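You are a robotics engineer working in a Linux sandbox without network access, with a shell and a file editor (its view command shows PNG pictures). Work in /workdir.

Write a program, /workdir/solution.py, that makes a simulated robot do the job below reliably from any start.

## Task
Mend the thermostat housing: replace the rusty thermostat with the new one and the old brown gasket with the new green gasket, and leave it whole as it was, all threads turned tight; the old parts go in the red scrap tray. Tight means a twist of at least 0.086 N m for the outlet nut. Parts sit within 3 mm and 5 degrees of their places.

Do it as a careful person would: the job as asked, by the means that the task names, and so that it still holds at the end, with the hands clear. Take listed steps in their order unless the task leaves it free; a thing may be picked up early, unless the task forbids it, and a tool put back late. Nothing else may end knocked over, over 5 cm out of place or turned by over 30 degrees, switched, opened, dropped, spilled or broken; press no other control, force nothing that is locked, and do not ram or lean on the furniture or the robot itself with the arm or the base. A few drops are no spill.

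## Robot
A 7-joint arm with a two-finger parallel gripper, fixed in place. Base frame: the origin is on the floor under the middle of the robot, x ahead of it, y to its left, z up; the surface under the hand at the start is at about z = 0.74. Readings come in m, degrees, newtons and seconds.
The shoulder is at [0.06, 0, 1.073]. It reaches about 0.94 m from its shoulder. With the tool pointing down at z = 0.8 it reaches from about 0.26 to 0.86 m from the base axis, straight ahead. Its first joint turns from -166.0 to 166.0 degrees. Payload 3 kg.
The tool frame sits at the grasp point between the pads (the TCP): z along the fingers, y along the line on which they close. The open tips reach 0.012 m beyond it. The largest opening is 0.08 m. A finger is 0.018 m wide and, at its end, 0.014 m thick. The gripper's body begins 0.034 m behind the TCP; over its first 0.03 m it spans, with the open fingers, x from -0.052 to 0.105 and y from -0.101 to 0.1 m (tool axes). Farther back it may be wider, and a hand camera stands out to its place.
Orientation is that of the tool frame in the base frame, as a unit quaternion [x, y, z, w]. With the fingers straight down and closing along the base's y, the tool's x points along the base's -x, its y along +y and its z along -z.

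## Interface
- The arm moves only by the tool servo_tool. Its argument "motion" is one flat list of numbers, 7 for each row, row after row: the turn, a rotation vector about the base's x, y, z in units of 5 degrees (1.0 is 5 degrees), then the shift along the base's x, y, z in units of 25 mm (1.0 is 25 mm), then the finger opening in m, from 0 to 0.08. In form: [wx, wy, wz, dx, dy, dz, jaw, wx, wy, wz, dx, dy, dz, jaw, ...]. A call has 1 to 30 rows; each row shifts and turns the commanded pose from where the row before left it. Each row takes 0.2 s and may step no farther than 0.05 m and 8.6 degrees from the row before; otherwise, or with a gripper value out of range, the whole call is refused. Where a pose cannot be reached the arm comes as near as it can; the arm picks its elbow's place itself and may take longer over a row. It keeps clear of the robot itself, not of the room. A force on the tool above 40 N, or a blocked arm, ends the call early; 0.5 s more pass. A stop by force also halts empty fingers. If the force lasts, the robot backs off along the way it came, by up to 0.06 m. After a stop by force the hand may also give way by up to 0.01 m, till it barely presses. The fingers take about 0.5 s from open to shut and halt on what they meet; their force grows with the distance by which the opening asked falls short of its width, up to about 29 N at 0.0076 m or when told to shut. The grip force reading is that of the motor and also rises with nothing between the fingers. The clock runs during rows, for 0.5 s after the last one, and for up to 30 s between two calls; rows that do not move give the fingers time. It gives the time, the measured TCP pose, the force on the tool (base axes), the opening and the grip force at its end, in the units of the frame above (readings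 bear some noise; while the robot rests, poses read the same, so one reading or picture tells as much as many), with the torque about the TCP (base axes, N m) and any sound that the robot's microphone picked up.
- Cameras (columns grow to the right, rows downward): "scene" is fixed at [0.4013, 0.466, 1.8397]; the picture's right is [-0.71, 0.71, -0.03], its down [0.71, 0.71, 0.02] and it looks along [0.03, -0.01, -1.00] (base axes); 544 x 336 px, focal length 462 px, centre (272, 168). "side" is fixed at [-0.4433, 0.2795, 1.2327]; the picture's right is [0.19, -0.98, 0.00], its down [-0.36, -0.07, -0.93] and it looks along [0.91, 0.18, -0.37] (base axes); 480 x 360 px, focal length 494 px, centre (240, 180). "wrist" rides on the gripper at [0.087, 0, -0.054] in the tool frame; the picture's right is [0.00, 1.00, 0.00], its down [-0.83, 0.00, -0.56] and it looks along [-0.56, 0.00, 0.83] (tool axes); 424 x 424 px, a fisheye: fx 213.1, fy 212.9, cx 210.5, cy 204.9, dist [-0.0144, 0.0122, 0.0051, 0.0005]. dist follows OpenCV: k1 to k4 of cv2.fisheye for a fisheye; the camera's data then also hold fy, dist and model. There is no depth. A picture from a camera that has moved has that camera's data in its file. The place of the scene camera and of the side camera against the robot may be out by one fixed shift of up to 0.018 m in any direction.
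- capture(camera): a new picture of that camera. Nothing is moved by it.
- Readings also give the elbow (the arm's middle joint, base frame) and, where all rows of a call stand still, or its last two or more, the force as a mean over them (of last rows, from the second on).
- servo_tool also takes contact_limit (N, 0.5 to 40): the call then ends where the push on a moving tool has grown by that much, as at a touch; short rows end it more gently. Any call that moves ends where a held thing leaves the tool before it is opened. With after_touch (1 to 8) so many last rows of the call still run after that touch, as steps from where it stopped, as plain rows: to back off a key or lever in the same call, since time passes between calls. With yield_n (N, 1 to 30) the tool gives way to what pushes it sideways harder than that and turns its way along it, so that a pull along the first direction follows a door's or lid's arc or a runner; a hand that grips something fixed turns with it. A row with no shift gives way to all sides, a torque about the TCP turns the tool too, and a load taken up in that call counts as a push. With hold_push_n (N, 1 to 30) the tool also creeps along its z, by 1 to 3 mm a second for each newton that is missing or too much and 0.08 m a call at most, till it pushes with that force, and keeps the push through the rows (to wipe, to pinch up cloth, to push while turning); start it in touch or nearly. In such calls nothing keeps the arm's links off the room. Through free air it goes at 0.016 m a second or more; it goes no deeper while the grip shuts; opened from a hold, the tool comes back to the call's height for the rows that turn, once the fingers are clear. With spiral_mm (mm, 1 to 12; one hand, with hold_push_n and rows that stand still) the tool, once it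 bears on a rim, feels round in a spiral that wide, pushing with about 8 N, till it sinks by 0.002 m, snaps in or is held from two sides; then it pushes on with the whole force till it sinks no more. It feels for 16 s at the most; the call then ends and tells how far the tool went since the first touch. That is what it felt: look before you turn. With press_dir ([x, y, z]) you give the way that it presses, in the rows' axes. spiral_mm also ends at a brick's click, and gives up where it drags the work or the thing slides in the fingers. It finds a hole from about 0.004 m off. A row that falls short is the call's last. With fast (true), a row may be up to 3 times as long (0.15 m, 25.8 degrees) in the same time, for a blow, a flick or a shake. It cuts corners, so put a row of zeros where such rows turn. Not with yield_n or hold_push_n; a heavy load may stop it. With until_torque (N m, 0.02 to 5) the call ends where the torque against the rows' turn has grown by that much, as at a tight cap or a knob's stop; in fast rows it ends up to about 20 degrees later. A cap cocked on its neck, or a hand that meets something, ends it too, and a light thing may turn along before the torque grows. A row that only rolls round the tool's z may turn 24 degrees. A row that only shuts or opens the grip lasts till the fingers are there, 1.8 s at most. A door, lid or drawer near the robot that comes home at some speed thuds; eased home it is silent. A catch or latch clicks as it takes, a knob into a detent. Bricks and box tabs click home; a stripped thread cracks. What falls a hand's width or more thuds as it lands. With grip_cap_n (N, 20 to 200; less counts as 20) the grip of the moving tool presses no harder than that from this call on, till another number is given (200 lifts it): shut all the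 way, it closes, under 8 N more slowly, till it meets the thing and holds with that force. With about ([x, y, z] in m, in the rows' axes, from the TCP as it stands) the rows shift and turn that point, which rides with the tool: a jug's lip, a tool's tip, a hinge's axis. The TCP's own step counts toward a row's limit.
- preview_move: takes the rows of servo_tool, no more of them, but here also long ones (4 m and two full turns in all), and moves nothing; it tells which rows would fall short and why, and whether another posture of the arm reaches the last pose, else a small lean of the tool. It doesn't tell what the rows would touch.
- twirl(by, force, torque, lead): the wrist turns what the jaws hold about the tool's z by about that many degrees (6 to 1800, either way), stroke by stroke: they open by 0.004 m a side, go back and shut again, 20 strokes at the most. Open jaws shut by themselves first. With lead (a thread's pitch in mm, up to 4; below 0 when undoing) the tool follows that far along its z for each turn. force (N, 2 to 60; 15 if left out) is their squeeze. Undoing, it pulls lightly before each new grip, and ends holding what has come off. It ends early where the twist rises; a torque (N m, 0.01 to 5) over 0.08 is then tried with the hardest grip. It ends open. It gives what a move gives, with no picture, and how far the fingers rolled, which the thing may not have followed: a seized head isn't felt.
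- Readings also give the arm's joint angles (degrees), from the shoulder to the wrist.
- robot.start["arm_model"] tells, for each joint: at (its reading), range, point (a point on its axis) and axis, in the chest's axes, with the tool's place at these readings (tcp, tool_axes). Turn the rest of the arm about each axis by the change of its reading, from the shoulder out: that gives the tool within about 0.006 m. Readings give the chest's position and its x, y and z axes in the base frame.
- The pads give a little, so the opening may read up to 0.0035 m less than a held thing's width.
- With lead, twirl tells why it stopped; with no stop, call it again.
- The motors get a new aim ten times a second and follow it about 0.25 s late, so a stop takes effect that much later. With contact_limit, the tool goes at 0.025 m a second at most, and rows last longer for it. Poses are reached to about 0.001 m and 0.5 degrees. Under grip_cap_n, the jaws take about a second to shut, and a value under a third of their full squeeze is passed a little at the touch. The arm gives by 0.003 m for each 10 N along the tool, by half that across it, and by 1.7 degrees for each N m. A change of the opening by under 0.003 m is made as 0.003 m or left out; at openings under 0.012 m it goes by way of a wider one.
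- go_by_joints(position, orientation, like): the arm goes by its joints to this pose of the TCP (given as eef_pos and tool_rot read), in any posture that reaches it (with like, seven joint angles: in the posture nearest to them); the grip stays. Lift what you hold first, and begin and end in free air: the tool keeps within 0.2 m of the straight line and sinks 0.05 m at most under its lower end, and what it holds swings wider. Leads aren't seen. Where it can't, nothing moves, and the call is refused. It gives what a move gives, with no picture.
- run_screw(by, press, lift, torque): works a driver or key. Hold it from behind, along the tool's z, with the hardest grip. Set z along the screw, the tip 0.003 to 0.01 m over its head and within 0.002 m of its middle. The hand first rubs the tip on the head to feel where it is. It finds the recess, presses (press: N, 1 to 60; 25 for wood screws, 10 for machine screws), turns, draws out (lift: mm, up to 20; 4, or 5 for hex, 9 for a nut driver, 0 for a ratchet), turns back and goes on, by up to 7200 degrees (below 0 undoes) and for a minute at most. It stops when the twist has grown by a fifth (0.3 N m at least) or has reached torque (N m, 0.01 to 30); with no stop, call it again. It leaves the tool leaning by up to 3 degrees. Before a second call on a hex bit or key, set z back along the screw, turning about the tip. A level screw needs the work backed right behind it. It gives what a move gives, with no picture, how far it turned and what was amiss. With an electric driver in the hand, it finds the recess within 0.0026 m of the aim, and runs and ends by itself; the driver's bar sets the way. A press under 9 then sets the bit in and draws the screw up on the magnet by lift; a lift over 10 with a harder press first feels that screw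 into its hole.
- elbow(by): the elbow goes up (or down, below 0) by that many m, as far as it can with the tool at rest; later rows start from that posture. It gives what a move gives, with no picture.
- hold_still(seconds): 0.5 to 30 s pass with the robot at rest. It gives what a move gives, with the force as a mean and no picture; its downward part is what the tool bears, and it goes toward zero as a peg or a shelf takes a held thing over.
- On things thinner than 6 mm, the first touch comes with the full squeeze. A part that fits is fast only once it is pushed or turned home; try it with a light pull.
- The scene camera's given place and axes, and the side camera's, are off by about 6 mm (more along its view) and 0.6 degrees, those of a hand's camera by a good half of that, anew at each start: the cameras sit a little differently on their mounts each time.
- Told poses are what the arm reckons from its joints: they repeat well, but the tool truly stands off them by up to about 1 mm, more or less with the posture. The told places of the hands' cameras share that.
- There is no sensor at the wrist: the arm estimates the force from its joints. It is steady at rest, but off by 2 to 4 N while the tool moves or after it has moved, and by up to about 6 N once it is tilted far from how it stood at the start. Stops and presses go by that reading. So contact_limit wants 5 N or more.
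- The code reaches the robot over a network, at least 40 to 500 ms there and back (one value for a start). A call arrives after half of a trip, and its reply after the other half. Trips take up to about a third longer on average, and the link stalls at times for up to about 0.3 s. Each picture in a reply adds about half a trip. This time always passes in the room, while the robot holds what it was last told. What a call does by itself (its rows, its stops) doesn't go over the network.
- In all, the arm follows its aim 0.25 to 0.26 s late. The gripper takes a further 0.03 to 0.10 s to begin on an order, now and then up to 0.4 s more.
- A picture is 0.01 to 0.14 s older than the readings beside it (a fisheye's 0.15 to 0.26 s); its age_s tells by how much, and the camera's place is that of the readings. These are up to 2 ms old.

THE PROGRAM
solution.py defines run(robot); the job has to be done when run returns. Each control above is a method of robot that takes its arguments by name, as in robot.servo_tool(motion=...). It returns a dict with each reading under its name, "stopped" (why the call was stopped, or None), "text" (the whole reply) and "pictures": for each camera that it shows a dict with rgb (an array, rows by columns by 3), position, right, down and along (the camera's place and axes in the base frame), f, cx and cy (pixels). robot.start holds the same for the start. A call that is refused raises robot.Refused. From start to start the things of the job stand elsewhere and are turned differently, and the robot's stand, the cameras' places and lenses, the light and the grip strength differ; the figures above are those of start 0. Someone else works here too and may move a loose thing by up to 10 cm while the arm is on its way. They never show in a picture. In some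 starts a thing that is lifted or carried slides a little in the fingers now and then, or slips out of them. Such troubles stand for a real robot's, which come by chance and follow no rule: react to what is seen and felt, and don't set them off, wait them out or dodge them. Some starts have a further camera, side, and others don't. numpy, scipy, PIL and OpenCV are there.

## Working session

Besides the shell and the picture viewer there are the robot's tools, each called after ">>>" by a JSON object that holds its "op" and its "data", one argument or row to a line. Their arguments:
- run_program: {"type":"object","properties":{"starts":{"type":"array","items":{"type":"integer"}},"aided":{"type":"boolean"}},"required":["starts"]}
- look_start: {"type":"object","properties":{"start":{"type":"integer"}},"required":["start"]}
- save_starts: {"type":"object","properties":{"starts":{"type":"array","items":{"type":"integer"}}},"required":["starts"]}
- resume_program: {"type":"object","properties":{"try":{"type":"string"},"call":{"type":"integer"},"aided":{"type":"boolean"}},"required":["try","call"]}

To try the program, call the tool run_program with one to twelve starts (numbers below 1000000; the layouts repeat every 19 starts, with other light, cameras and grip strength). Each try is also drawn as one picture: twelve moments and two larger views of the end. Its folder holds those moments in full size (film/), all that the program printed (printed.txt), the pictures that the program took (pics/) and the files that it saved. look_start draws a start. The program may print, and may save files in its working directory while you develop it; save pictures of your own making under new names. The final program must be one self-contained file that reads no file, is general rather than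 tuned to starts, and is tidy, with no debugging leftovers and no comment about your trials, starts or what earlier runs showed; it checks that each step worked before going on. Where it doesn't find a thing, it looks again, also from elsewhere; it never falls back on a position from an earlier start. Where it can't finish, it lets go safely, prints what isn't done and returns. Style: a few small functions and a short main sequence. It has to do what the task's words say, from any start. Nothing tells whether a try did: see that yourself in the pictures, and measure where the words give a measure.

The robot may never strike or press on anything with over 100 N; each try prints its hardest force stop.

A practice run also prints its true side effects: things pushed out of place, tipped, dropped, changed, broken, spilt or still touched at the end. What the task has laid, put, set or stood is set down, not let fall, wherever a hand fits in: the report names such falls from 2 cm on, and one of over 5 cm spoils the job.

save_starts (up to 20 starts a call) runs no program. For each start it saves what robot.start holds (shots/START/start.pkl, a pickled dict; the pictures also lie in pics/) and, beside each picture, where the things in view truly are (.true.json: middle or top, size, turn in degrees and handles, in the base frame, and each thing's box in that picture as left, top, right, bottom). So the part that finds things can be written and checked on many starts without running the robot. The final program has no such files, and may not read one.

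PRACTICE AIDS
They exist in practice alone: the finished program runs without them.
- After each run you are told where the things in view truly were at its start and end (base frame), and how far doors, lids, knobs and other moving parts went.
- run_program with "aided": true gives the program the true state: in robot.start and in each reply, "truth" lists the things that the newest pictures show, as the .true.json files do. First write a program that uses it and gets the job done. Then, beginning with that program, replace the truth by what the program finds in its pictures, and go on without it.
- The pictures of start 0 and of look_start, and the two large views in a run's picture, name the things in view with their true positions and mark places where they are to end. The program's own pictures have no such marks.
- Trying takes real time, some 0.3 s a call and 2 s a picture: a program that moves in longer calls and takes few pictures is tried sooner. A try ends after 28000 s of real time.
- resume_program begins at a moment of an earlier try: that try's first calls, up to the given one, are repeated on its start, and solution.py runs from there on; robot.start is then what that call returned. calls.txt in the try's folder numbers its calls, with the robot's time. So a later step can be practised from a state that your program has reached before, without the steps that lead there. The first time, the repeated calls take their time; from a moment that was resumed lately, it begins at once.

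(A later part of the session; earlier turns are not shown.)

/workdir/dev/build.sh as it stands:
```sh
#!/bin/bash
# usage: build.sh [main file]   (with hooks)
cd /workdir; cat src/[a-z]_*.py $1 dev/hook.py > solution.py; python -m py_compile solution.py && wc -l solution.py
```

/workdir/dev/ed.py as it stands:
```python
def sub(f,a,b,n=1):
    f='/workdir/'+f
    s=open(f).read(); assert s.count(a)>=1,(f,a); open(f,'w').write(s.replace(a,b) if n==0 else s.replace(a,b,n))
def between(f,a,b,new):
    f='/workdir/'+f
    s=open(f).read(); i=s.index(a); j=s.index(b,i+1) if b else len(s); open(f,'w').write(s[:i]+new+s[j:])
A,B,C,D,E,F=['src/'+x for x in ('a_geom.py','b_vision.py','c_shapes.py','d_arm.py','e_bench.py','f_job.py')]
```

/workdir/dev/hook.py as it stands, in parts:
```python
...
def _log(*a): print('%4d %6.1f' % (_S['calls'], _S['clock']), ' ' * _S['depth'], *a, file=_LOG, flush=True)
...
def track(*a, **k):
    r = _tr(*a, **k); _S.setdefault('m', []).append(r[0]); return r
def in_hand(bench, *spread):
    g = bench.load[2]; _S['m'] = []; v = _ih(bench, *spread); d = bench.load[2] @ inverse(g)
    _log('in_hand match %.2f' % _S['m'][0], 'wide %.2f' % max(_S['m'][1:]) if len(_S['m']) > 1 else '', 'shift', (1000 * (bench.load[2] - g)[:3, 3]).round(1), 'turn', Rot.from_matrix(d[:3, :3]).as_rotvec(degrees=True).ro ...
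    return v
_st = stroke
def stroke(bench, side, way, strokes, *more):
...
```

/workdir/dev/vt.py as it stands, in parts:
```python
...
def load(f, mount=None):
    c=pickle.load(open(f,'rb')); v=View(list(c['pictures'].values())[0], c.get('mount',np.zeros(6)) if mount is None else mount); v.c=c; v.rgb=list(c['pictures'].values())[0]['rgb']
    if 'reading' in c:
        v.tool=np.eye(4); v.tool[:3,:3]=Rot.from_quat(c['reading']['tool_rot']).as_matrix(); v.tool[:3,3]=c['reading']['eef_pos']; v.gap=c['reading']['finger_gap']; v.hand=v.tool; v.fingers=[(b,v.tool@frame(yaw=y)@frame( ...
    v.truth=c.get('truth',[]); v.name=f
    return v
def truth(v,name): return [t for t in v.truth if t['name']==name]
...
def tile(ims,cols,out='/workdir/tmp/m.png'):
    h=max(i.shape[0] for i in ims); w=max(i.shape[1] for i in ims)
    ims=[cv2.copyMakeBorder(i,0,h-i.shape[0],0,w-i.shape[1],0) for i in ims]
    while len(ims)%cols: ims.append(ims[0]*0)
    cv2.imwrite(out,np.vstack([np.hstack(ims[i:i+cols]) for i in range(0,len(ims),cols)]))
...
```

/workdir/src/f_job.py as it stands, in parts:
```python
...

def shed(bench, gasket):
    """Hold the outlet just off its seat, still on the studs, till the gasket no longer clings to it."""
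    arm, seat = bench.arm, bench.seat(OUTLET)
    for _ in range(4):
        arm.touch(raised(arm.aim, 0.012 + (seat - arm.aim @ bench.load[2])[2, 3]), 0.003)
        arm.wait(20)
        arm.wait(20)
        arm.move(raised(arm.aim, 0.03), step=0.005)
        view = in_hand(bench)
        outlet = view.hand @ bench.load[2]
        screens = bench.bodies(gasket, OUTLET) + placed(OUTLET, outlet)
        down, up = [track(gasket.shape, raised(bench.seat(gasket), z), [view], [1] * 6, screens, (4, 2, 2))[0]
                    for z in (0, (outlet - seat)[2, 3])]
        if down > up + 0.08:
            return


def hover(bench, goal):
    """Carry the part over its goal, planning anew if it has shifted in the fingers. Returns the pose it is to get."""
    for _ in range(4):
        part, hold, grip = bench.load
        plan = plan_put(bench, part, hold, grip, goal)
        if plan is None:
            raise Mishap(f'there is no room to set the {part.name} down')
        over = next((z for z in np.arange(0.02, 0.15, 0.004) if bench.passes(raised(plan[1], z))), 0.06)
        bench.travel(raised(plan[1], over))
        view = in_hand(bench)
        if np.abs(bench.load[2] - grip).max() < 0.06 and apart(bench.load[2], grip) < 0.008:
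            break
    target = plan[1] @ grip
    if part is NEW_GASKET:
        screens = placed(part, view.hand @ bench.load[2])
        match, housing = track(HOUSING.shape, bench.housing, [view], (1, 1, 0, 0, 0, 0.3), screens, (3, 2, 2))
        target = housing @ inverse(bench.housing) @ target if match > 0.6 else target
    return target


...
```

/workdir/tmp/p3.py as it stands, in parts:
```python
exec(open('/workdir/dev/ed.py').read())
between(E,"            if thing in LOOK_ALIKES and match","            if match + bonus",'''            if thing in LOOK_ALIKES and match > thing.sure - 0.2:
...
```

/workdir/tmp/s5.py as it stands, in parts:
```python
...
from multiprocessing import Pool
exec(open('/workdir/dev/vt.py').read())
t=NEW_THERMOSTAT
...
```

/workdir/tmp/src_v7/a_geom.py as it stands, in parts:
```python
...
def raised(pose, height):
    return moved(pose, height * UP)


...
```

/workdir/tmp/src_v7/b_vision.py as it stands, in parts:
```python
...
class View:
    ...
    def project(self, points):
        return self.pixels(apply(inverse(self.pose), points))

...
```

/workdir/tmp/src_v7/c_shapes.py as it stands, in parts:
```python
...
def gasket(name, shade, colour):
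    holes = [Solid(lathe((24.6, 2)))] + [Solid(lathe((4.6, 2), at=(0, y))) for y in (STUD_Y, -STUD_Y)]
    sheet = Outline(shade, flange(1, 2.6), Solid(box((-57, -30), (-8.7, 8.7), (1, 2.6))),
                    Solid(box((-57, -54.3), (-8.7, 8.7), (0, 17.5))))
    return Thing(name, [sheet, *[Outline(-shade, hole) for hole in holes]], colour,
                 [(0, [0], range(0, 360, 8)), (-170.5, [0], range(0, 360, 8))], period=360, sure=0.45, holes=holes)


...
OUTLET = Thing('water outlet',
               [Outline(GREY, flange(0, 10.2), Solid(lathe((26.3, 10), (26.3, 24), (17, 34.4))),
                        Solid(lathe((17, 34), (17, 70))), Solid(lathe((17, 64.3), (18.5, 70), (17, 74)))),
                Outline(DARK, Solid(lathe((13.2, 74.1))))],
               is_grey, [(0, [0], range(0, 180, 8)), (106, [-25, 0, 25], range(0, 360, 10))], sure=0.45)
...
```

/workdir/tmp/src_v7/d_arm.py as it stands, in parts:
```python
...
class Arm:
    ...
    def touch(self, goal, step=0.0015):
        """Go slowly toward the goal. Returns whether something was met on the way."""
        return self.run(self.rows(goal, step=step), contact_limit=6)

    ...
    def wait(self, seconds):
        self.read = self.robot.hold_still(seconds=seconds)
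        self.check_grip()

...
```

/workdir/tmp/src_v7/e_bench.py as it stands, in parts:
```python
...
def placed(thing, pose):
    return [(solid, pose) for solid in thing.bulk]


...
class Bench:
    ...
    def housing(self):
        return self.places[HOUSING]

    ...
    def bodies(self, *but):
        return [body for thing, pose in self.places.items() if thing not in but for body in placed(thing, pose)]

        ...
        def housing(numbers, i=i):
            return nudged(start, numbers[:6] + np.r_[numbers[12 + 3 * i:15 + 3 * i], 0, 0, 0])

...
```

```bash
cd /workdir && python - <<'E'
exec(open('dev/ed.py').read())
between(F,'def shed(','def hover(','''def stays_behind(bench, gasket, height, seconds):
    """Hold the outlet so high over its seat for a while, and see whether the gasket then lies on the housing."""
    arm, seat = bench.arm, bench.seat(OUTLET)
    arm.touch(raised(arm.aim, height + (seat - arm.aim @ bench.load[2])[2, 3]), 0.003)
    arm.wait(seconds)
    view = in_hand(bench)
    outlet = view.hand @ bench.load[2]
    screens = bench.bodies(gasket, OUTLET) + placed(OUTLET, outlet)
    down, up = [track(gasket.shape, raised(bench.seat(gasket), z), [view], [1] * 6, screens, (4, 2, 2))[0]
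                for z in (0, (outlet - seat)[2, 3])]
    return down > up + 0.08


def shed(bench, gasket):
    """Lift the outlet off the studs, but keep it low as long as the gasket is seen to cling to it."""
    for seconds in (2, 10, 20, 20, 30, 30):
        if stays_behind(bench, gasket, 0.012, seconds) and stays_behind(bench, gasket, 0.042, 0.5):
            return


''')
sub('dev/hook.py',"""_st = stroke""","""_sb = stays_behind
def stays_behind(*a):
    r = _sb(*a); _log('stays_behind', a[2:], r, np.round(_S['m'][-2:], 2)); return r
_st = stroke""")
E
awk 'length>120' src/*.py; dev/build.sh
```

```text
1779 solution.py
```

>>> {"op": "run_program", "data": {
  "starts": [54,55,56,57,58,59,60,61,62,63,64,65],
  "aided": true
}}

```text
start 54: the program ran to its end; ended at 1755 s after 1001 calls; force stops 0; side effects: none; picture: runs/035_start54/film.png
truly, at the start (base frame, m): new thermostat middle [0.598, 0.467, 0.765], turned -174.0 degrees; new green gasket middle [0.556, 0.195, 0.749], turned -55.0 degrees; water outlet middle [0.445, 0.516, 0.85], turned -45.0 degrees; outlet nut middle [0.409, 0.553, 0.829], turned -45.0 degrees; outlet nut middle [0.482, 0.479, 0.829], turned -45.0 degrees; old brown gasket middle [0.438, 0.509, 0.819], turned -45.0 degrees; red scrap tray inside top [0.24, 0.721, 0.744], turned -45.0 degrees; red scrap tray middle [0.24, 0.721, 0.755], turned -45.0 degrees
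truly, at the end (base frame, m): new thermostat middle [0.446, 0.516, 0.805], turned 135.0 degrees; new green gasket middle [0.439, 0.509, 0.819], turned -45.0 degrees; water outlet middle [0.446, 0.516, 0.85], turned 135.0 degrees; outlet nut middle [0.409, 0.553, 0.829], turned 73.0 degrees; outlet nut middle [0.482, 0.479, 0.829], turned 73.0 degrees; rusty thermostat middle [0.288, 0.674, 0.769], turned -90.0 degrees; old brown gasket middle [0.21, 0.753, 0.753], turned 30.0 degrees; red scrap tray inside top [0.24, 0.722, 0.744], turned -45.0 degrees; red scrap tray middle [0.24, 0.722, 0.755], turned -45.0 degrees; leaflet middle [0.632, 0.713, 0.873], turned -50.0 degrees
The thermostat and the gasket are replaced, both nuts are tight and the old parts lie in the tray.

start 55: the program ran to its end; ended at 1501 s after 876 calls; force stops 0; side effects: none; picture: runs/035_start55/film.png
truly, at the start (base frame, m): new thermostat middle [0.386, 0.463, 0.765], turned -60.0 degrees; new green gasket middle [0.706, 0.55, 0.749], turned 7.0 degrees; water outlet middle [0.41, 0.622, 0.85], turned -45.0 degrees; outlet nut middle [0.373, 0.659, 0.829], turned -45.0 degrees; outlet nut middle [0.447, 0.585, 0.829], turned -45.0 degrees; old brown gasket middle [0.403, 0.615, 0.819], turned -45.0 degrees; red scrap tray inside top [0.205, 0.827, 0.744], turned -45.0 degrees
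truly, at the end (base frame, m): new thermostat middle [0.41, 0.622, 0.805], turned -45.0 degrees; new green gasket middle [0.403, 0.614, 0.819], turned -45.0 degrees; water outlet middle [0.41, 0.622, 0.85], turned -45.0 degrees; outlet nut middle [0.373, 0.659, 0.829], turned 75.0 degrees; outlet nut middle [0.447, 0.585, 0.829], turned 16.0 degrees; rusty thermostat middle [0.278, 0.806, 0.769], turned -120.0 degrees; old brown gasket middle [0.206, 0.828, 0.753], turned 30.0 degrees; red scrap tray inside top [0.205, 0.827, 0.744], turned -45.0 degrees; red scrap tray middle [0.205, 0.827, 0.755], turned -45.0 degrees; leaflet middle [0.547, 0.887, 0.873], turned -64.0 degrees
The thermostat and the gasket are replaced, both nuts are tight and the old parts lie in the tray.

start 56: the program ran to its end; ended at 1491 s after 873 calls; force stops 0; side effects: none; picture: runs/035_start56/film.png
truly, at the start (base frame, m): new thermostat middle [0.797, -0.265, 0.765], turned -141.0 degrees; new green gasket middle [0.511, -0.503, 0.749], turned 48.0 degrees; water outlet middle [0.63, -0.05, 0.85], turned -90.0 degrees; outlet nut middle [0.63, 0.002, 0.829], turned -90.0 degrees; outlet nut middle [0.63, -0.102, 0.829], turned -90.0 degrees; old brown gasket middle [0.62, -0.05, 0.819], turned -90.0 degrees; red scrap tray inside top [0.63, 0.24, 0.744], turned -90.0 degrees
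truly, at the end (base frame, m): new thermostat middle [0.63, -0.05, 0.805], turned -90.0 degrees; new green gasket middle [0.62, -0.049, 0.819], turned -90.0 degrees; water outlet middle [0.629, -0.05, 0.85], turned -90.0 degrees; outlet nut middle [0.63, 0.002, 0.829], turned -29.0 degrees; outlet nut middle [0.63, -0.102, 0.829], turned -30.0 degrees; rusty thermostat middle [0.632, 0.173, 0.769], turned -60.0 degrees; old brown gasket middle [0.631, 0.284, 0.753], turned -31.0 degrees; red scrap tray inside top [0.63, 0.24, 0.744], turned -90.0 degrees; red scrap tray middle [0.63, 0.24, 0.755], turned -90.0 degrees; leaflet middle [0.922, 0.068, 0.873], turned -106.0 degrees
The thermostat and the gasket are replaced, both nuts are tight and the old parts lie in the tray.

start 57: the program ran to its end; ended at 1509 s after 897 calls; force stops 0; side effects: none; picture: runs/035_start57/film.png
truly, at the start (base frame, m): new thermostat middle [0.335, 0.357, 0.765], turned 130.0 degrees; new green gasket middle [0.65, 0.204, 0.749], turned 30.0 degrees; water outlet middle [0.481, 0.481, 0.85], turned -45.0 degrees; outlet nut middle [0.444, 0.518, 0.829], turned -45.0 degrees; outlet nut middle [0.518, 0.444, 0.829], turned -45.0 degrees; old brown gasket middle [0.473, 0.473, 0.819], turned -45.0 degrees; red scrap tray inside top [0.276, 0.686, 0.744], turned -45.0 degrees; red scrap tray middle [0.276, 0.686, 0.755], turned -45.0 degrees
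truly, at the end (base frame, m): new thermostat middle [0.481, 0.48, 0.805], turned 135.0 degrees; new green gasket middle [0.474, 0.474, 0.819], turned -45.0 degrees; water outlet middle [0.481, 0.48, 0.85], turned -45.0 degrees; outlet nut middle [0.444, 0.518, 0.829], turned 73.0 degrees; outlet nut middle [0.518, 0.444, 0.829], turned 15.0 degrees; rusty thermostat middle [0.323, 0.638, 0.769], turned -150.0 degrees; old brown gasket middle [0.245, 0.717, 0.753], turned 30.0 degrees; red scrap tray inside top [0.276, 0.686, 0.744], turned -45.0 degrees; red scrap tray middle [0.276, 0.686, 0.755], turned -45.0 degrees; leaflet middle [0.634, 0.681, 0.873], turned -33.0 degrees
The thermostat and the gasket are replaced, both nuts are tight and the old parts lie in the tray.

start 58: the program ran to its end; ended at 1282 s after 756 calls; force stops 0; side effects: none; picture: runs/035_start58/film.png
truly, at the start (base frame, m): new thermostat middle [0.735, -0.228, 0.765], turned 168.0 degrees; new green gasket middle [0.562, -0.385, 0.749], turned -90.0 degrees; water outlet middle [0.63, -0.05, 0.85], turned -90.0 degrees; outlet nut middle [0.63, 0.002, 0.829], turned -90.0 degrees; outlet nut middle [0.63, -0.102, 0.829], turned -90.0 degrees; old brown gasket middle [0.62, -0.05, 0.819], turned -90.0 degrees; red scrap tray inside top [0.63, 0.24, 0.744], turned -90.0 degrees; thermostat rest middle [0.59, -0.24, 0.756], turned -90.0 degrees
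truly, at the end (base frame, m): new thermostat middle [0.63, -0.049, 0.805], turned -91.0 degrees; new green gasket middle [0.62, -0.051, 0.819], turned -90.0 degrees; water outlet middle [0.629, -0.049, 0.85], turned -90.0 degrees; outlet nut middle [0.618, 0.018, 0.755], turned -174.0 degrees; outlet nut middle [0.43, -0.25, 0.746], turned -60.0 degrees; rusty thermostat middle [0.62, 0.238, 0.768], turned -20.0 degrees; old brown gasket middle [0.63, 0.196, 0.753], turned 150.0 degrees; red scrap tray inside top [0.63, 0.24, 0.744], turned -90.0 degrees; thermostat rest middle [0.59, -0.24, 0.756], turned -90.0 degrees; leaflet middle [0.872, 0.076, 0.873], turned -99.0 degrees; red scrap tray middle [0.63, 0.24, 0.755], turned -90.0 degrees
Stopped: the left nut lies where the hand cannot take it. Not done: fit and tighten the left nut; fit and tighten the right nut; leave the old gasket in the tray; leave the rusty thermostat in the tray

start 59: the program ran to its end; ended at 1499 s after 1009 calls; force stops 0; side effects: none; picture: runs/035_start59/film.png
truly, at the start (base frame, m): new thermostat middle [0.342, 0.596, 0.765], turned -6.0 degrees; new green gasket middle [0.572, 0.244, 0.749], turned -57.0 degrees; water outlet middle [0.481, 0.622, 0.85], turned -45.0 degrees; outlet nut middle [0.444, 0.659, 0.829], turned -45.0 degrees; outlet nut middle [0.518, 0.585, 0.829], turned -45.0 degrees; old brown gasket middle [0.473, 0.615, 0.819], turned -45.0 degrees; red scrap tray inside top [0.276, 0.827, 0.744], turned -45.0 degrees
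truly, at the end (base frame, m): new thermostat middle [0.481, 0.622, 0.805], turned -45.0 degrees; new green gasket middle [0.474, 0.614, 0.819], turned -44.0 degrees; water outlet middle [0.481, 0.622, 0.85], turned -45.0 degrees; outlet nut middle [0.444, 0.659, 0.829], turned 70.0 degrees; outlet nut middle [0.518, 0.585, 0.829], turned 70.0 degrees; rusty thermostat middle [0.348, 0.805, 0.769], turned -120.0 degrees; old brown gasket middle [0.292, 0.811, 0.753], turned 30.0 degrees; red scrap tray inside top [0.276, 0.827, 0.744], turned -45.0 degrees; red scrap tray middle [0.276, 0.827, 0.755], turned -45.0 degrees; thermostat rest middle [0.587, 0.46, 0.756], turned -45.0 degrees
The thermostat and the gasket are replaced, both nuts are tight and the old parts lie in the tray.

start 60: the program ran to its end; ended at 1348 s after 881 calls; force stops 0; side effects: none; picture: runs/035_start60/film.png
truly, at the start (base frame, m): new thermostat middle [0.489, 0.448, 0.765], turned 19.0 degrees; new green gasket middle [0.82, 0.154, 0.749], turned -150.0 degrees; water outlet middle [0.587, 0.516, 0.85], turned -45.0 degrees; outlet nut middle [0.55, 0.553, 0.829], turned -45.0 degrees; outlet nut middle [0.624, 0.479, 0.829], turned -45.0 degrees; old brown gasket middle [0.579, 0.509, 0.819], turned -45.0 degrees; red scrap tray inside top [0.382, 0.721, 0.744], turned -45.0 degrees
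truly, at the end (base frame, m): new thermostat middle [0.588, 0.516, 0.805], turned 135.0 degrees; new green gasket middle [0.58, 0.508, 0.819], turned -45.0 degrees; water outlet middle [0.587, 0.516, 0.85], turned -45.0 degrees; outlet nut middle [0.55, 0.553, 0.829], turned 76.0 degrees; outlet nut middle [0.624, 0.479, 0.829], turned 17.0 degrees; rusty thermostat middle [0.428, 0.674, 0.769], turned -30.0 degrees; old brown gasket middle [0.351, 0.752, 0.753], turned 30.0 degrees; red scrap tray inside top [0.382, 0.721, 0.744], turned -45.0 degrees; red scrap tray middle [0.382, 0.721, 0.755], turned -45.0 degrees
The thermostat and the gasket are replaced, both nuts are tight and the old parts lie in the tray.

start 61: the program ran to its end; ended at 1500 s after 864 calls; force stops 0; side effects: none; picture: runs/035_start61/film.png
truly, at the start (base frame, m): new thermostat middle [0.747, 0.337, 0.765], turned -12.0 degrees; new green gasket middle [0.651, 0.241, 0.749], turned -86.0 degrees; water outlet middle [0.445, 0.516, 0.85], turned -45.0 degrees; outlet nut middle [0.409, 0.553, 0.829], turned -45.0 degrees; outlet nut middle [0.482, 0.479, 0.829], turned -45.0 degrees; rusty thermostat middle [0.445, 0.516, 0.805], turned -45.0 degrees; old brown gasket middle [0.438, 0.509, 0.819], turned -45.0 degrees; red scrap tray inside top [0.24, 0.721, 0.744], turned -45.0 degrees; thermostat rest middle [0.552, 0.354, 0.756], turned -45.0 degrees
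truly, at the end (base frame, m): new thermostat middle [0.446, 0.517, 0.805], turned 135.0 degrees; new green gasket middle [0.438, 0.508, 0.819], turned -45.0 degrees; water outlet middle [0.445, 0.516, 0.85], turned -45.0 degrees; outlet nut middle [0.409, 0.553, 0.829], turned 74.0 degrees; outlet nut middle [0.482, 0.479, 0.829], turned 16.0 degrees; rusty thermostat middle [0.287, 0.675, 0.769], turned -120.0 degrees; old brown gasket middle [0.21, 0.753, 0.753], turned 30.0 degrees; red scrap tray inside top [0.24, 0.722, 0.744], turned -45.0 degrees; red scrap tray middle [0.24, 0.722, 0.755], turned -45.0 degrees
The thermostat and the gasket are replaced, both nuts are tight and the old parts lie in the tray.

start 62: the program ran to its end; ended at 1642 s after 916 calls; force stops 0; side effects: none; picture: runs/035_start62/film.png
truly, at the start (base frame, m): new thermostat middle [0.546, 0.48, 0.765], turned 52.0 degrees; new green gasket middle [0.726, 0.389, 0.749], turned 180.0 degrees; water outlet middle [0.41, 0.552, 0.85], turned -45.0 degrees; outlet nut middle [0.373, 0.588, 0.829], turned -45.0 degrees; outlet nut middle [0.447, 0.515, 0.829], turned -45.0 degrees; old brown gasket middle [0.403, 0.544, 0.819], turned -45.0 degrees; red scrap tray inside top [0.205, 0.757, 0.744], turned -45.0 degrees
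truly, at the end (base frame, m): new thermostat middle [0.409, 0.552, 0.805], turned 135.0 degrees; new green gasket middle [0.403, 0.543, 0.819], turned -45.0 degrees; water outlet middle [0.409, 0.552, 0.85], turned -45.0 degrees; outlet nut middle [0.373, 0.588, 0.829], turned -58.0 degrees; outlet nut middle [0.447, 0.515, 0.829], turned 123.0 degrees; rusty thermostat middle [0.253, 0.71, 0.769], turned -90.0 degrees; old brown gasket middle [0.174, 0.788, 0.753], turned 30.0 degrees; red scrap tray inside top [0.205, 0.757, 0.744], turned -45.0 degrees; red scrap tray middle [0.205, 0.757, 0.755], turned -45.0 degrees; leaflet middle [0.56, 0.757, 0.873], turned -29.0 degrees
The thermostat and the gasket are replaced, both nuts are tight and the old parts lie in the tray.

start 63: the program ran to its end; ended at 1508 s after 892 calls; force stops 0; side effects: none; picture: runs/035_start63/film.png
truly, at the start (base frame, m): new thermostat middle [0.655, 0.535, 0.765], turned -138.0 degrees; new green gasket middle [0.578, 0.189, 0.749], turned 114.0 degrees; water outlet middle [0.445, 0.516, 0.85], turned -45.0 degrees; outlet nut middle [0.409, 0.553, 0.829], turned -45.0 degrees; outlet nut middle [0.482, 0.479, 0.829], turned -45.0 degrees; rusty thermostat middle [0.445, 0.516, 0.805], turned -45.0 degrees; old brown gasket middle [0.438, 0.509, 0.819], turned -45.0 degrees; red scrap tray inside top [0.24, 0.721, 0.744], turned -45.0 degrees
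truly, at the end (base frame, m): new thermostat middle [0.446, 0.516, 0.805], turned -44.0 degrees; new green gasket middle [0.438, 0.509, 0.819], turned -45.0 degrees; water outlet middle [0.446, 0.516, 0.85], turned 135.0 degrees; outlet nut middle [0.409, 0.553, 0.829], turned 75.0 degrees; outlet nut middle [0.482, 0.479, 0.829], turned 15.0 degrees; rusty thermostat middle [0.287, 0.674, 0.769], turned -121.0 degrees; old brown gasket middle [0.21, 0.753, 0.753], turned 30.0 degrees; red scrap tray inside top [0.241, 0.721, 0.744], turned -45.0 degrees; red scrap tray middle [0.241, 0.721, 0.755], turned -45.0 degrees; leaflet middle [0.64, 0.812, 0.873], turned -47.0 degrees
The thermostat and the gasket are replaced, both nuts are tight and the old parts lie in the tray.

start 64: the program ran to its end; ended at 1559 s after 875 calls; force stops 0; side effects: none; picture: runs/035_start64/film.png
truly, at the start (base frame, m): new thermostat middle [0.668, -0.318, 0.765], turned -97.0 degrees; new green gasket middle [0.673, -0.154, 0.749], turned 154.0 degrees; water outlet middle [0.58, 0.0, 0.85], turned -90.0 degrees; outlet nut middle [0.58, 0.052, 0.829], turned -90.0 degrees; outlet nut middle [0.58, -0.052, 0.829], turned -90.0 degrees; rusty thermostat middle [0.58, 0.0, 0.805], turned -90.0 degrees; old brown gasket middle [0.569, 0.0, 0.819], turned -90.0 degrees; red scrap tray inside top [0.58, 0.29, 0.744], turned -90.0 degrees; thermostat rest middle [0.54, -0.19, 0.756], turned -90.0 degrees
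truly, at the end (base frame, m): new thermostat middle [0.58, 0.0, 0.805], turned -90.0 degrees; new green gasket middle [0.569, -0.001, 0.819], turned -90.0 degrees; water outlet middle [0.58, 0.0, 0.85], turned -90.0 degrees; outlet nut middle [0.58, 0.052, 0.829], turned -94.0 degrees; outlet nut middle [0.58, -0.052, 0.829], turned -32.0 degrees; rusty thermostat middle [0.579, 0.224, 0.769], turned -150.0 degrees; old brown gasket middle [0.58, 0.334, 0.753], turned -30.0 degrees; red scrap tray inside top [0.58, 0.29, 0.744], turned -90.0 degrees; red scrap tray middle [0.58, 0.29, 0.755], turned -90.0 degrees
The thermostat and the gasket are replaced, both nuts are tight and the old parts lie in the tray.

start 65: the program ran to its end; ended at 1735 s after 885 calls; force stops 0; side effects: none; picture: runs/035_start65/film.png
truly, at the start (base frame, m): new thermostat middle [0.645, -0.177, 0.765], turned -118.0 degrees; new green gasket middle [0.417, -0.301, 0.749], turned 104.0 degrees; water outlet middle [0.58, 0.0, 0.85], turned -90.0 degrees; outlet nut middle [0.58, 0.052, 0.829], turned -90.0 degrees; outlet nut middle [0.58, -0.052, 0.829], turned -90.0 degrees; rusty thermostat middle [0.58, 0.0, 0.805], turned -90.0 degrees; old brown gasket middle [0.569, 0.0, 0.819], turned -90.0 degrees; red scrap tray inside top [0.58, 0.29, 0.744], turned -90.0 degrees
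truly, at the end (base frame, m): new thermostat middle [0.58, 0.0, 0.805], turned -90.0 degrees; new green gasket middle [0.569, -0.001, 0.819], turned -90.0 degrees; water outlet middle [0.58, 0.0, 0.85], turned -90.0 degrees; outlet nut middle [0.58, 0.052, 0.829], turned -96.0 degrees; outlet nut middle [0.58, -0.052, 0.829], turned -35.0 degrees; rusty thermostat middle [0.581, 0.357, 0.769], turned -120.0 degrees; old brown gasket middle [0.575, 0.276, 0.753], turned 151.0 degrees; red scrap tray inside top [0.58, 0.291, 0.744], turned -90.0 degrees; red scrap tray middle [0.58, 0.291, 0.755], turned -90.0 degrees; leaflet middle [0.905, 0.137, 0.873], turned -83.0 degrees
The thermostat and the gasket are replaced, both nuts are tight and the old parts lie in the tray.
```

```bash
cd /workdir; for r in runs/035_*; do echo ${r#runs/} $(grep -h stays_behind $r/log.txt | sed 's/.*stays_behind//' | tr '\n' ';') $(grep -E '^ *[0-9]+ +[0-9.]+ +! (fit|scrap|take_|survey)' $r/log.txt | sed 's/  */ /g; s/Mishap the//' | cut -c1-80 | tr '\n' ';'); done; echo; grep "stroke.m" runs/035_start55/log.txt | tail -12 | sed 's/  */ /g'; echo; awk '/> fit_nut +1/{f=1} f' runs/035_start58/log.txt | grep -v "\.stroke" | sed 's/  */ /g' | cut -c1-200 | head -90
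```

```text
035_start54 (0.012, 2) False [0.22 0.22]; (0.012, 10) True [0.41 0.07]; (0.042, 0.5) True [0.3 0.11]; 250 462.5 ! take_off_nut part slipped out of the fingers; 307 574.8 ! take_off_outlet part slipped out of the fingers; 494 916.0 ! fit fingers missed the new gasket;
035_start55 (0.012, 2) True [0.38 0.2 ]; (0.042, 0.5) False [0.19 0.37]; (0.012, 10) True [0.45 0.19]; (0.042, 0.5) True [0.39 0.13];
035_start56 (0.012, 2) False [0.36 0.35]; (0.012, 10) False [0.29 0.3 ]; (0.012, 20) True [0.41 0.08]; (0.042, 0.5) True [0.38 0.12];
035_start57 (0.012, 2) True [0.38 0.08]; (0.042, 0.5) True [0.31 0.12];
035_start58 (0.012, 2) False [0.41 0.41]; (0.012, 10) False [0.27 0.32]; (0.012, 20) True [0.45 0.11]; (0.042, 0.5) True [0.46 0.15]; 399 668.0 ! scrap part slipped out of the fingers; 525 893.1 ! fit part slipped out of the fingers; 678 1130.0 ! fit_nut part slipped out of the fingers; 754 1273.9 ! fit_nut Stuck the left nut lies where the hand cannot take it;
035_start59 (0.012, 2) True [0.44 0.08]; (0.042, 0.5) True [0.3 0.12]; 709 1085.9 ! fit_nut part slipped out of the fingers;
035_start60 (0.012, 2) False [0.2 0.2]; (0.012, 10) True [0.39 0.08]; (0.042, 0.5) True [0.27 0.12];
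035_start61 (0.012, 2) False [0.46 0.47]; (0.012, 10) True [0.47 0.09]; (0.042, 0.5) True [0.36 0.14];
035_start62 (0.012, 2) False [0.2 0.2]; (0.012, 10) True [0.43 0.19]; (0.042, 0.5) True [0.26 0.11]; 713 1299.3 ! fit_nut part slipped out of the fingers;
035_start63 (0.012, 2) True [0.38 0.12]; (0.042, 0.5) True [0.26 0.13];
035_start64 (0.012, 2) False [0.35 0.35]; (0.012, 10) False [0.28 0.31]; (0.012, 20) True [0.44 0.11]; (0.042, 0.5) True [0.44 0.12];
035_start65 (0.012, 2) False [0.21 0.21]; (0.012, 10) False [0.23 0.28]; (0.012, 20) True [0.37 0.07]; (0.042, 0.5) True [0.28 0.13];

 821 1418.5 .stroke.m 0.0125 [-0.05, 0.13, -0.01] 29.9 [1.0, 2.5, 0.9]
 822 1419.7 .stroke.m 0.0125 [-0.2, 0.19, -0.08] 30.0 [0.3, 3.4, 2.7]
 824 1423.4 .stroke.m 0.0125 [-0.16, 0.03, -0.09] 30.0 [3.1, 0.4, 0.4]
 825 1424.5 .stroke.m 0.0125 [-0.05, 0.01, 0.04] 30.2 [-1.9, -2.2, 1.6]
 827 1428.0 .stroke.m 0.0122 [0.19, 0.26, -0.02] 29.9 [-0.6, 0.8, 1.7]
 828 1429.1 .stroke.m 0.0122 [-0.19, 0.2, 0.08] 29.5 [-0.3, 3.3, 3.8]
 830 1432.9 .stroke.m 0.0125 [0.03, -0.27, 0.0] 30.0 [-3.5, 3.4, 1.5]
 831 1434.1 .stroke.m 0.0125 [-0.04, 0.14, 0.21] 29.8 [-0.6, 1.9, 1.8]
 833 1438.0 .stroke.m 0.0139 [0.05, 0.08, -0.07] 29.8 [0.8, -0.1, 0.9]
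 834 1439.1 .stroke.m 0.0122 [-0.03, -0.04, 0.03] 30.1 [0.4, -0.6, 3.0]
 836 1442.9 .stroke.m 0.0139 [-0.13, 0.0, 0.05] 29.7 [-0.1, 1.4, 2.1]
 837 1444.1 .stroke.m 0.0125 [-0.12, 0.02, 0.01] 30.0 [-1.3, -2.4, 3.2]

 658 1099.3 > fit_nut 1
 659 1101.0 > inspect left_nut <429.8 270.7 739.7 y-0.6 t0.0> 0.15
 662 1107.3 look v101 <429.1 270.2 834.3 y-53.7 t179.7> gap 0.0799
 665 1111.9 look v102 <429.0 270.6 834.3 y-143.4 t179.7> gap 0.0799
 665 1111.9 = sightings left_nut [v101 v102] <429.8 270.7 739.7 y-0.6 t0.0> 0.06 -> [[0.9541 <429.8 270.6 740.4 y-0.9 t0.5>] [0.9241 <429.8 270.6 740.4 y-0.9 t0.5>] [0.9125 <429.9 270.7 740.4 y53.3 t0
 665 1111.9 = inspect -> <429.8 270.7 739.7 y-0.9 t0.0> (0.6s)
 665 1111.9 = strokes_up 1 -> None (0.6s)
 665 1111.9 = plan_pick left_nut -> [0.07192 <430.4 271.7 757.2 y-120.9 t169.0> 0.02343] (0.1s)
 665 1111.9 > pick left_nut <430.4 271.7 757.2 y-120.9 t169.0> 
 676 1123.0 look v103 <430.2 271.4 757.0 y-120.9 t168.9> gap 0.0125
 676 1123.0 in_hand match 0.77 shift [-0.1 0.2 -0.1] turn [-0. -0. 0.]
 677 1124.9 > start_thread 1
 677 1124.9 > lower [0 0 0]
 678 1130.0 stop: stopped in row 20: the held thing left the tool; the commanded pose is [0.6198, 0.0146, 0.9243] F [2.0, -0.2, 0.4] gap 0.0 heard: thud
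 678 1130.0 ! lower Mishap the part slipped out of the fingers
 678 1130.0 ! start_thread Mishap the part slipped out of the fingers
 678 1130.0 ! fit_nut Mishap the part slipped out of the fingers
 678 1130.0 > recover 
 681 1133.1 > search left_nut [0.6199 0.01391 0.907]
 684 1138.3 look v104 <619.9 14.7 939.6 y-178.4 t179.7> gap 0.0799
 687 1143.7 look v105 <619.7 14.6 939.7 y-58.7 t179.7> gap 0.0799
 690 1151.0 look v106 <619.5 14.5 939.3 y111.5 t179.9> gap 0.0799
 690 1151.0 = sightings left_nut [v104 v105 v106] -> [[0.5055 <653.6 226.3 754.9 y-133.6 t99.7>] [0.497 <618.6 15.5 754.5 y179.8 t173.2>] [0.4834 <595.4 3.4 788.0 y0.6 t98.2>] [0.4813 <588.5 -4.2 781.
 690 1151.0 > inspect left_nut <653.6 226.3 754.9 y-133.6 t99.7> 0
 693 1163.1 look v107 <650.9 231.6 834.6 y111.5 t179.9> gap 0.0799
 696 1167.7 look v108 <651.0 232.1 834.8 y-158.4 t179.8> gap 0.0799
 696 1167.7 = sightings left_nut [v107 v108] <653.6 226.3 754.9 y-133.6 t99.7> 0.06 -> [[0.323 <616.9 242.7 748.0 y-170.4 t103.1>] [0.3225 <654.0 226.0 755.3 y-132.6 t102.1>] [0.2807 <612.0 243.0 762.
 696 1167.7 = sightings left_nut [v108] <653.6 226.3 754.9 y-133.6 t99.7> 0.2 -> [[0.2356 <652.9 227.0 754.9 y-134.5 t99.7>]] (0.6s)
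 696 1167.7 > inspect left_nut <618.6 15.5 754.5 y179.8 t173.2> 0
 699 1174.0 look v109 <539.3 14.4 834.8 y151.9 t179.9> gap 0.0799
 702 1179.0 look v110 <619.8 17.3 884.9 y-118.4 t179.9> gap 0.0799
 702 1179.0 = sightings left_nut [v109 v110] <618.6 15.5 754.5 y179.8 t173.2> 0.06 -> [[0.5045 <618.4 17.2 757.9 y-179.1 t176.2>] [0.1691 <602.7 -18.4 794.5 y-0.5 t179.4>] [0.166 <597.2 -19.7 791.6 y1
 702 1179.0 = sightings left_nut [v110] <618.6 15.5 754.5 y179.8 t173.2> 0.2 -> [[0.3659 <617.4 18.6 754.5 y179.8 t173.2>] [0.2132 <574.3 -40.0 739.7 y-167.6 t0.0>] [0.117 <619.6 -6.2 833.6 y-163.4 t0
 702 1179.0 > inspect left_nut <595.4 3.4 788.0 y0.6 t98.2> 0
 705 1184.3 look v111 <514.3 -0.9 834.2 y-150.3 t179.8> gap 0.0799
 708 1189.9 look v112 <594.5 -0.8 884.8 y-30.3 t180.0> gap 0.0799
 708 1189.9 = sightings left_nut [v111 v112] <595.4 3.4 788.0 y0.6 t98.2> 0.06 -> [[0.1164 <599.3 7.0 787.5 y3.0 t101.0>] [0.09212 <632.1 4.5 822.7 y-2.2 t0.6>] [0.01591 <636.4 -2.6 833.7 y43.5 t0.1>]
 708 1189.9 = sightings left_nut [v112] <595.4 3.4 788.0 y0.6 t98.2> 0.2 -> [[0.09613 <639.5 -90.9 834.8 y-19.3 t100.0>] [0.09083 <636.2 -95.9 826.7 y36.5 t0.2>] [0.08531 <632.2 4.3 822.7 y-3.2 t0.1>]
 711 1196.9 look v113 <560.6 -48.5 1039.6 y179.8 t179.9> gap 0.0799
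 714 1201.4 look v114 <581.3 170.2 1039.9 y179.8 t179.9> gap 0.0799
 717 1208.4 look v115 <580.7 -299.3 1039.0 y179.8 t179.9> gap 0.0799
 717 1208.4 = sightings left_nut [v113 v114 v115] -> [[0.5214 <616.3 18.9 759.7 y-144.7 t176.9>] [0.4924 <656.0 237.9 750.0 y-44.6 t99.1>] [0.4891 <653.8 236.2 751.6 y-31.9 t98.5>] [0.4822 <652.1 233.
 717 1208.4 > inspect left_nut <616.3 18.9 759.7 y-144.7 t176.9> 0
 720 1218.6 look v116 <618.9 18.9 884.4 y-117.7 t180.0> gap 0.0799
 723 1223.6 look v117 <538.4 16.8 835.0 y152.0 t179.8> gap 0.0799
 723 1223.6 = sightings left_nut [v116 v117] <616.3 18.9 759.7 y-144.7 t176.9> 0.06 -> [[0.4964 <616.1 18.8 752.5 y-133.3 t0.7>] [0.4924 <616.1 17.9 762.5 y-146.7 t175.2>] [0.4921 <616.3 18.2 761.3 y7
 723 1223.6 = sightings left_nut [v117] <616.3 18.9 759.7 y-144.7 t176.9> 0.2 -> [[0.5029 <617.3 17.7 759.7 y-146.1 t176.9>] [0.3148 <606.3 -13.6 780.9 y-83.6 t100.0>] [0.1581 <624.5 -19.2 772.5 y-120
 726 1229.0 look v118 <539.2 15.5 834.7 y152.0 t179.8> gap 0.0799
 729 1234.1 look v119 <619.7 17.7 884.0 y-118.0 t180.0> gap 0.0799
 729 1234.1 = sightings left_nut [v118 v119] <617.3 17.7 759.7 y-146.1 t176.9> 0.06 -> [[0.5098 <612.5 22.4 757.4 y40.6 t99.0>] [0.4651 <616.9 17.7 759.4 y-145.3 t175.6>] [0.4522 <616.3 17.7 760.0 y68
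 729 1234.1 = sightings left_nut [v119] <617.3 17.7 759.7 y-146.1 t176.9> 0.2 -> [[0.4672 <616.3 19.8 759.8 y-146.6 t176.9>] [0.26 <567.0 -41.0 748.1 y110.5 t100.0>] [0.208 <574.8 -41.6 751.5 y34.0 t1
 732 1238.5 look v120 <619.2 19.9 884.2 y-118.0 t180.0> gap 0.0799
 735 1243.6 look v121 <538.1 18.1 834.8 y152.1 t179.8> gap 0.0799
 735 1243.6 = sightings left_nut [v120 v121] <616.3 19.8 759.8 y-146.6 t176.9> 0.06 -> [[0.5047 <616.1 18.1 761.3 y-148.0 t174.7>] [0.2655 <591.4 -11.5 791.0 y34.4 t176.8>] [0.1196 <663.6 39.7 740.0 y
 735 1243.6 = sightings left_nut [v121] <616.3 19.8 759.8 y-146.6 t176.9> 0.2 -> [[0.553 <617.8 17.8 759.8 y-148.1 t176.8>] [0.0312 <659.7 -34.5 751.6 y57.2 t180.0>] [0.02797 <571.9 208.3 748.1 y21.2 
 735 1243.6 > inspect left_nut <656.0 237.9 750.0 y-44.6 t99.1> 0
 738 1249.5 look v122 <653.3 235.8 834.4 y-128.3 t179.9> gap 0.0799
 741 1254.9 look v123 <652.9 235.9 834.5 y111.8 t179.9> gap 0.0799
 741 1254.9 = sightings left_nut [v122 v123] <656.0 237.9 750.0 y-44.6 t99.1> 0.06 -> [[0.3608 <618.5 250.2 747.8 y-11.5 t100.5>] [0.3469 <616.1 245.8 751.3 y173.1 t179.2>] [0.2311 <620.1 263.0 779.3 
 741 1254.9 = sightings left_nut [v123] <656.0 237.9 750.0 y-44.6 t99.1> 0.2 -> [[0.3088 <618.6 250.4 748.1 y-12.3 t100.0>] [0.2674 <616.1 246.0 751.4 y172.9 t180.0>] [0.2642 <620.3 264.2 782.1 y-14.3
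 741 1254.9 > inspect left_nut <624.8 -45.5 894.8 y-131.3 t179.1> 0
 744 1261.3 look v124 <627.4 -44.4 924.7 y85.5 t180.0> gap 0.0799
 747 1265.9 look v125 <627.1 -44.5 925.0 y175.4 t179.9> gap 0.0799
 747 1265.9 = sightings left_nut [v124 v125] <624.8 -45.5 894.8 y-131.3 t179.1> 0.06 -> [[0.5618 <624.5 -44.5 892.8 y-132.4 t166.4>] [0.1362 <630.8 6.7 820.5 y-1.1 t1.1>]] (0.1s)
 747 1265.9 = inspect -> <624.5 -44.5 892.8 y-132.4 t166.4> (0.4s)
 747 1265.9 = search -> <624.5 -44.5 892.8 y-132.4 t166.4> (26.0s)
 747 1265.9 > fit_nut 1
 748 1266.8 > inspect left_nut <624.5 -44.5 892.8 y-132.4 t166.4> 0.15
 751 1269.1 look v126 <628.2 -44.6 924.8 y175.4 t179.9> gap 0.0799
 754 1273.9 look v127 <627.9 -44.3 924.8 y85.5 t179.7> gap 0.0799
 754 1273.9 = sightings left_nut [v126 v127] <624.5 -44.5 892.8 y-132.4 t166.4> 0.06 -> [[0.5923 <624.2 -44.7 892.9 y-132.8 t161.2>] [0.1532 <629.9 6.1 817.9 y-0.6 t0.6>]] (0.1s)
 754 1273.9 = inspect -> <624.2 -44.7 892.9 y-132.8 t161.2> (0.2s)
 754 1273.9 = strokes_up 1 -> None (0.2s)
 754 1273.9 = plan_pick left_nut -> None (0.1s)
 754 1273.9 = plan_pick left_nut -> None (1.7s)
 754 1273.9 = plan_pick left_nut -> None (3.7s)
 754 1273.9 ! fit_nut Stuck the left nut lies where the hand cannot take it
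 754 1273.9 > withdraw 
 756 1281.8 end
```

```bash
cd /workdir && cat > tmp/u1.py <<'E'
exec(open('/workdir/dev/vt.py').read())
ims=[]
for n in (104,105,106,109,110,117):
    v=load(f'runs/035_start58/v{n}.pkl'); print(n,[(t['centre'],t['tilt'],t['yaw']) for t in truth(v,'outlet nut')])
    c=v.project(np.array([[0.618,0.018,0.755]]))[0].clip(45,379).astype(int)
    im=cv2.resize(v.rgb.astype(np.uint8)[c[1]-45:c[1]+45,c[0]-45:c[0]+45,::-1],None,fx=4.5,fy=4.5,interpolation=cv2.INTER_CUBIC)
    cv2.putText(im,f'v{n}',(2,14),0,0.5,(0,0,255),1); ims.append(im)
tile(ims,3)
E
python tmp/u1.py
```

```text
104 [([0.618, 0.018, 0.755], 95, -174.0), ([0.43, -0.25, 0.746], 0, -60.0)]
105 [([0.618, 0.018, 0.755], 95, -174.0), ([0.43, -0.25, 0.746], 0, -60.0)]
106 [([0.618, 0.018, 0.755], 95, -174.0), ([0.43, -0.25, 0.746], 0, -60.0)]
109 [([0.618, 0.018, 0.755], 95, -174.0), ([0.43, -0.25, 0.746], 0, -60.0)]
110 [([0.618, 0.018, 0.755], 95, -174.0), ([0.43, -0.25, 0.746], 0, -60.0)]
117 [([0.618, 0.018, 0.755], 95, -174.0), ([0.43, -0.25, 0.746], 0, -60.0)]
```

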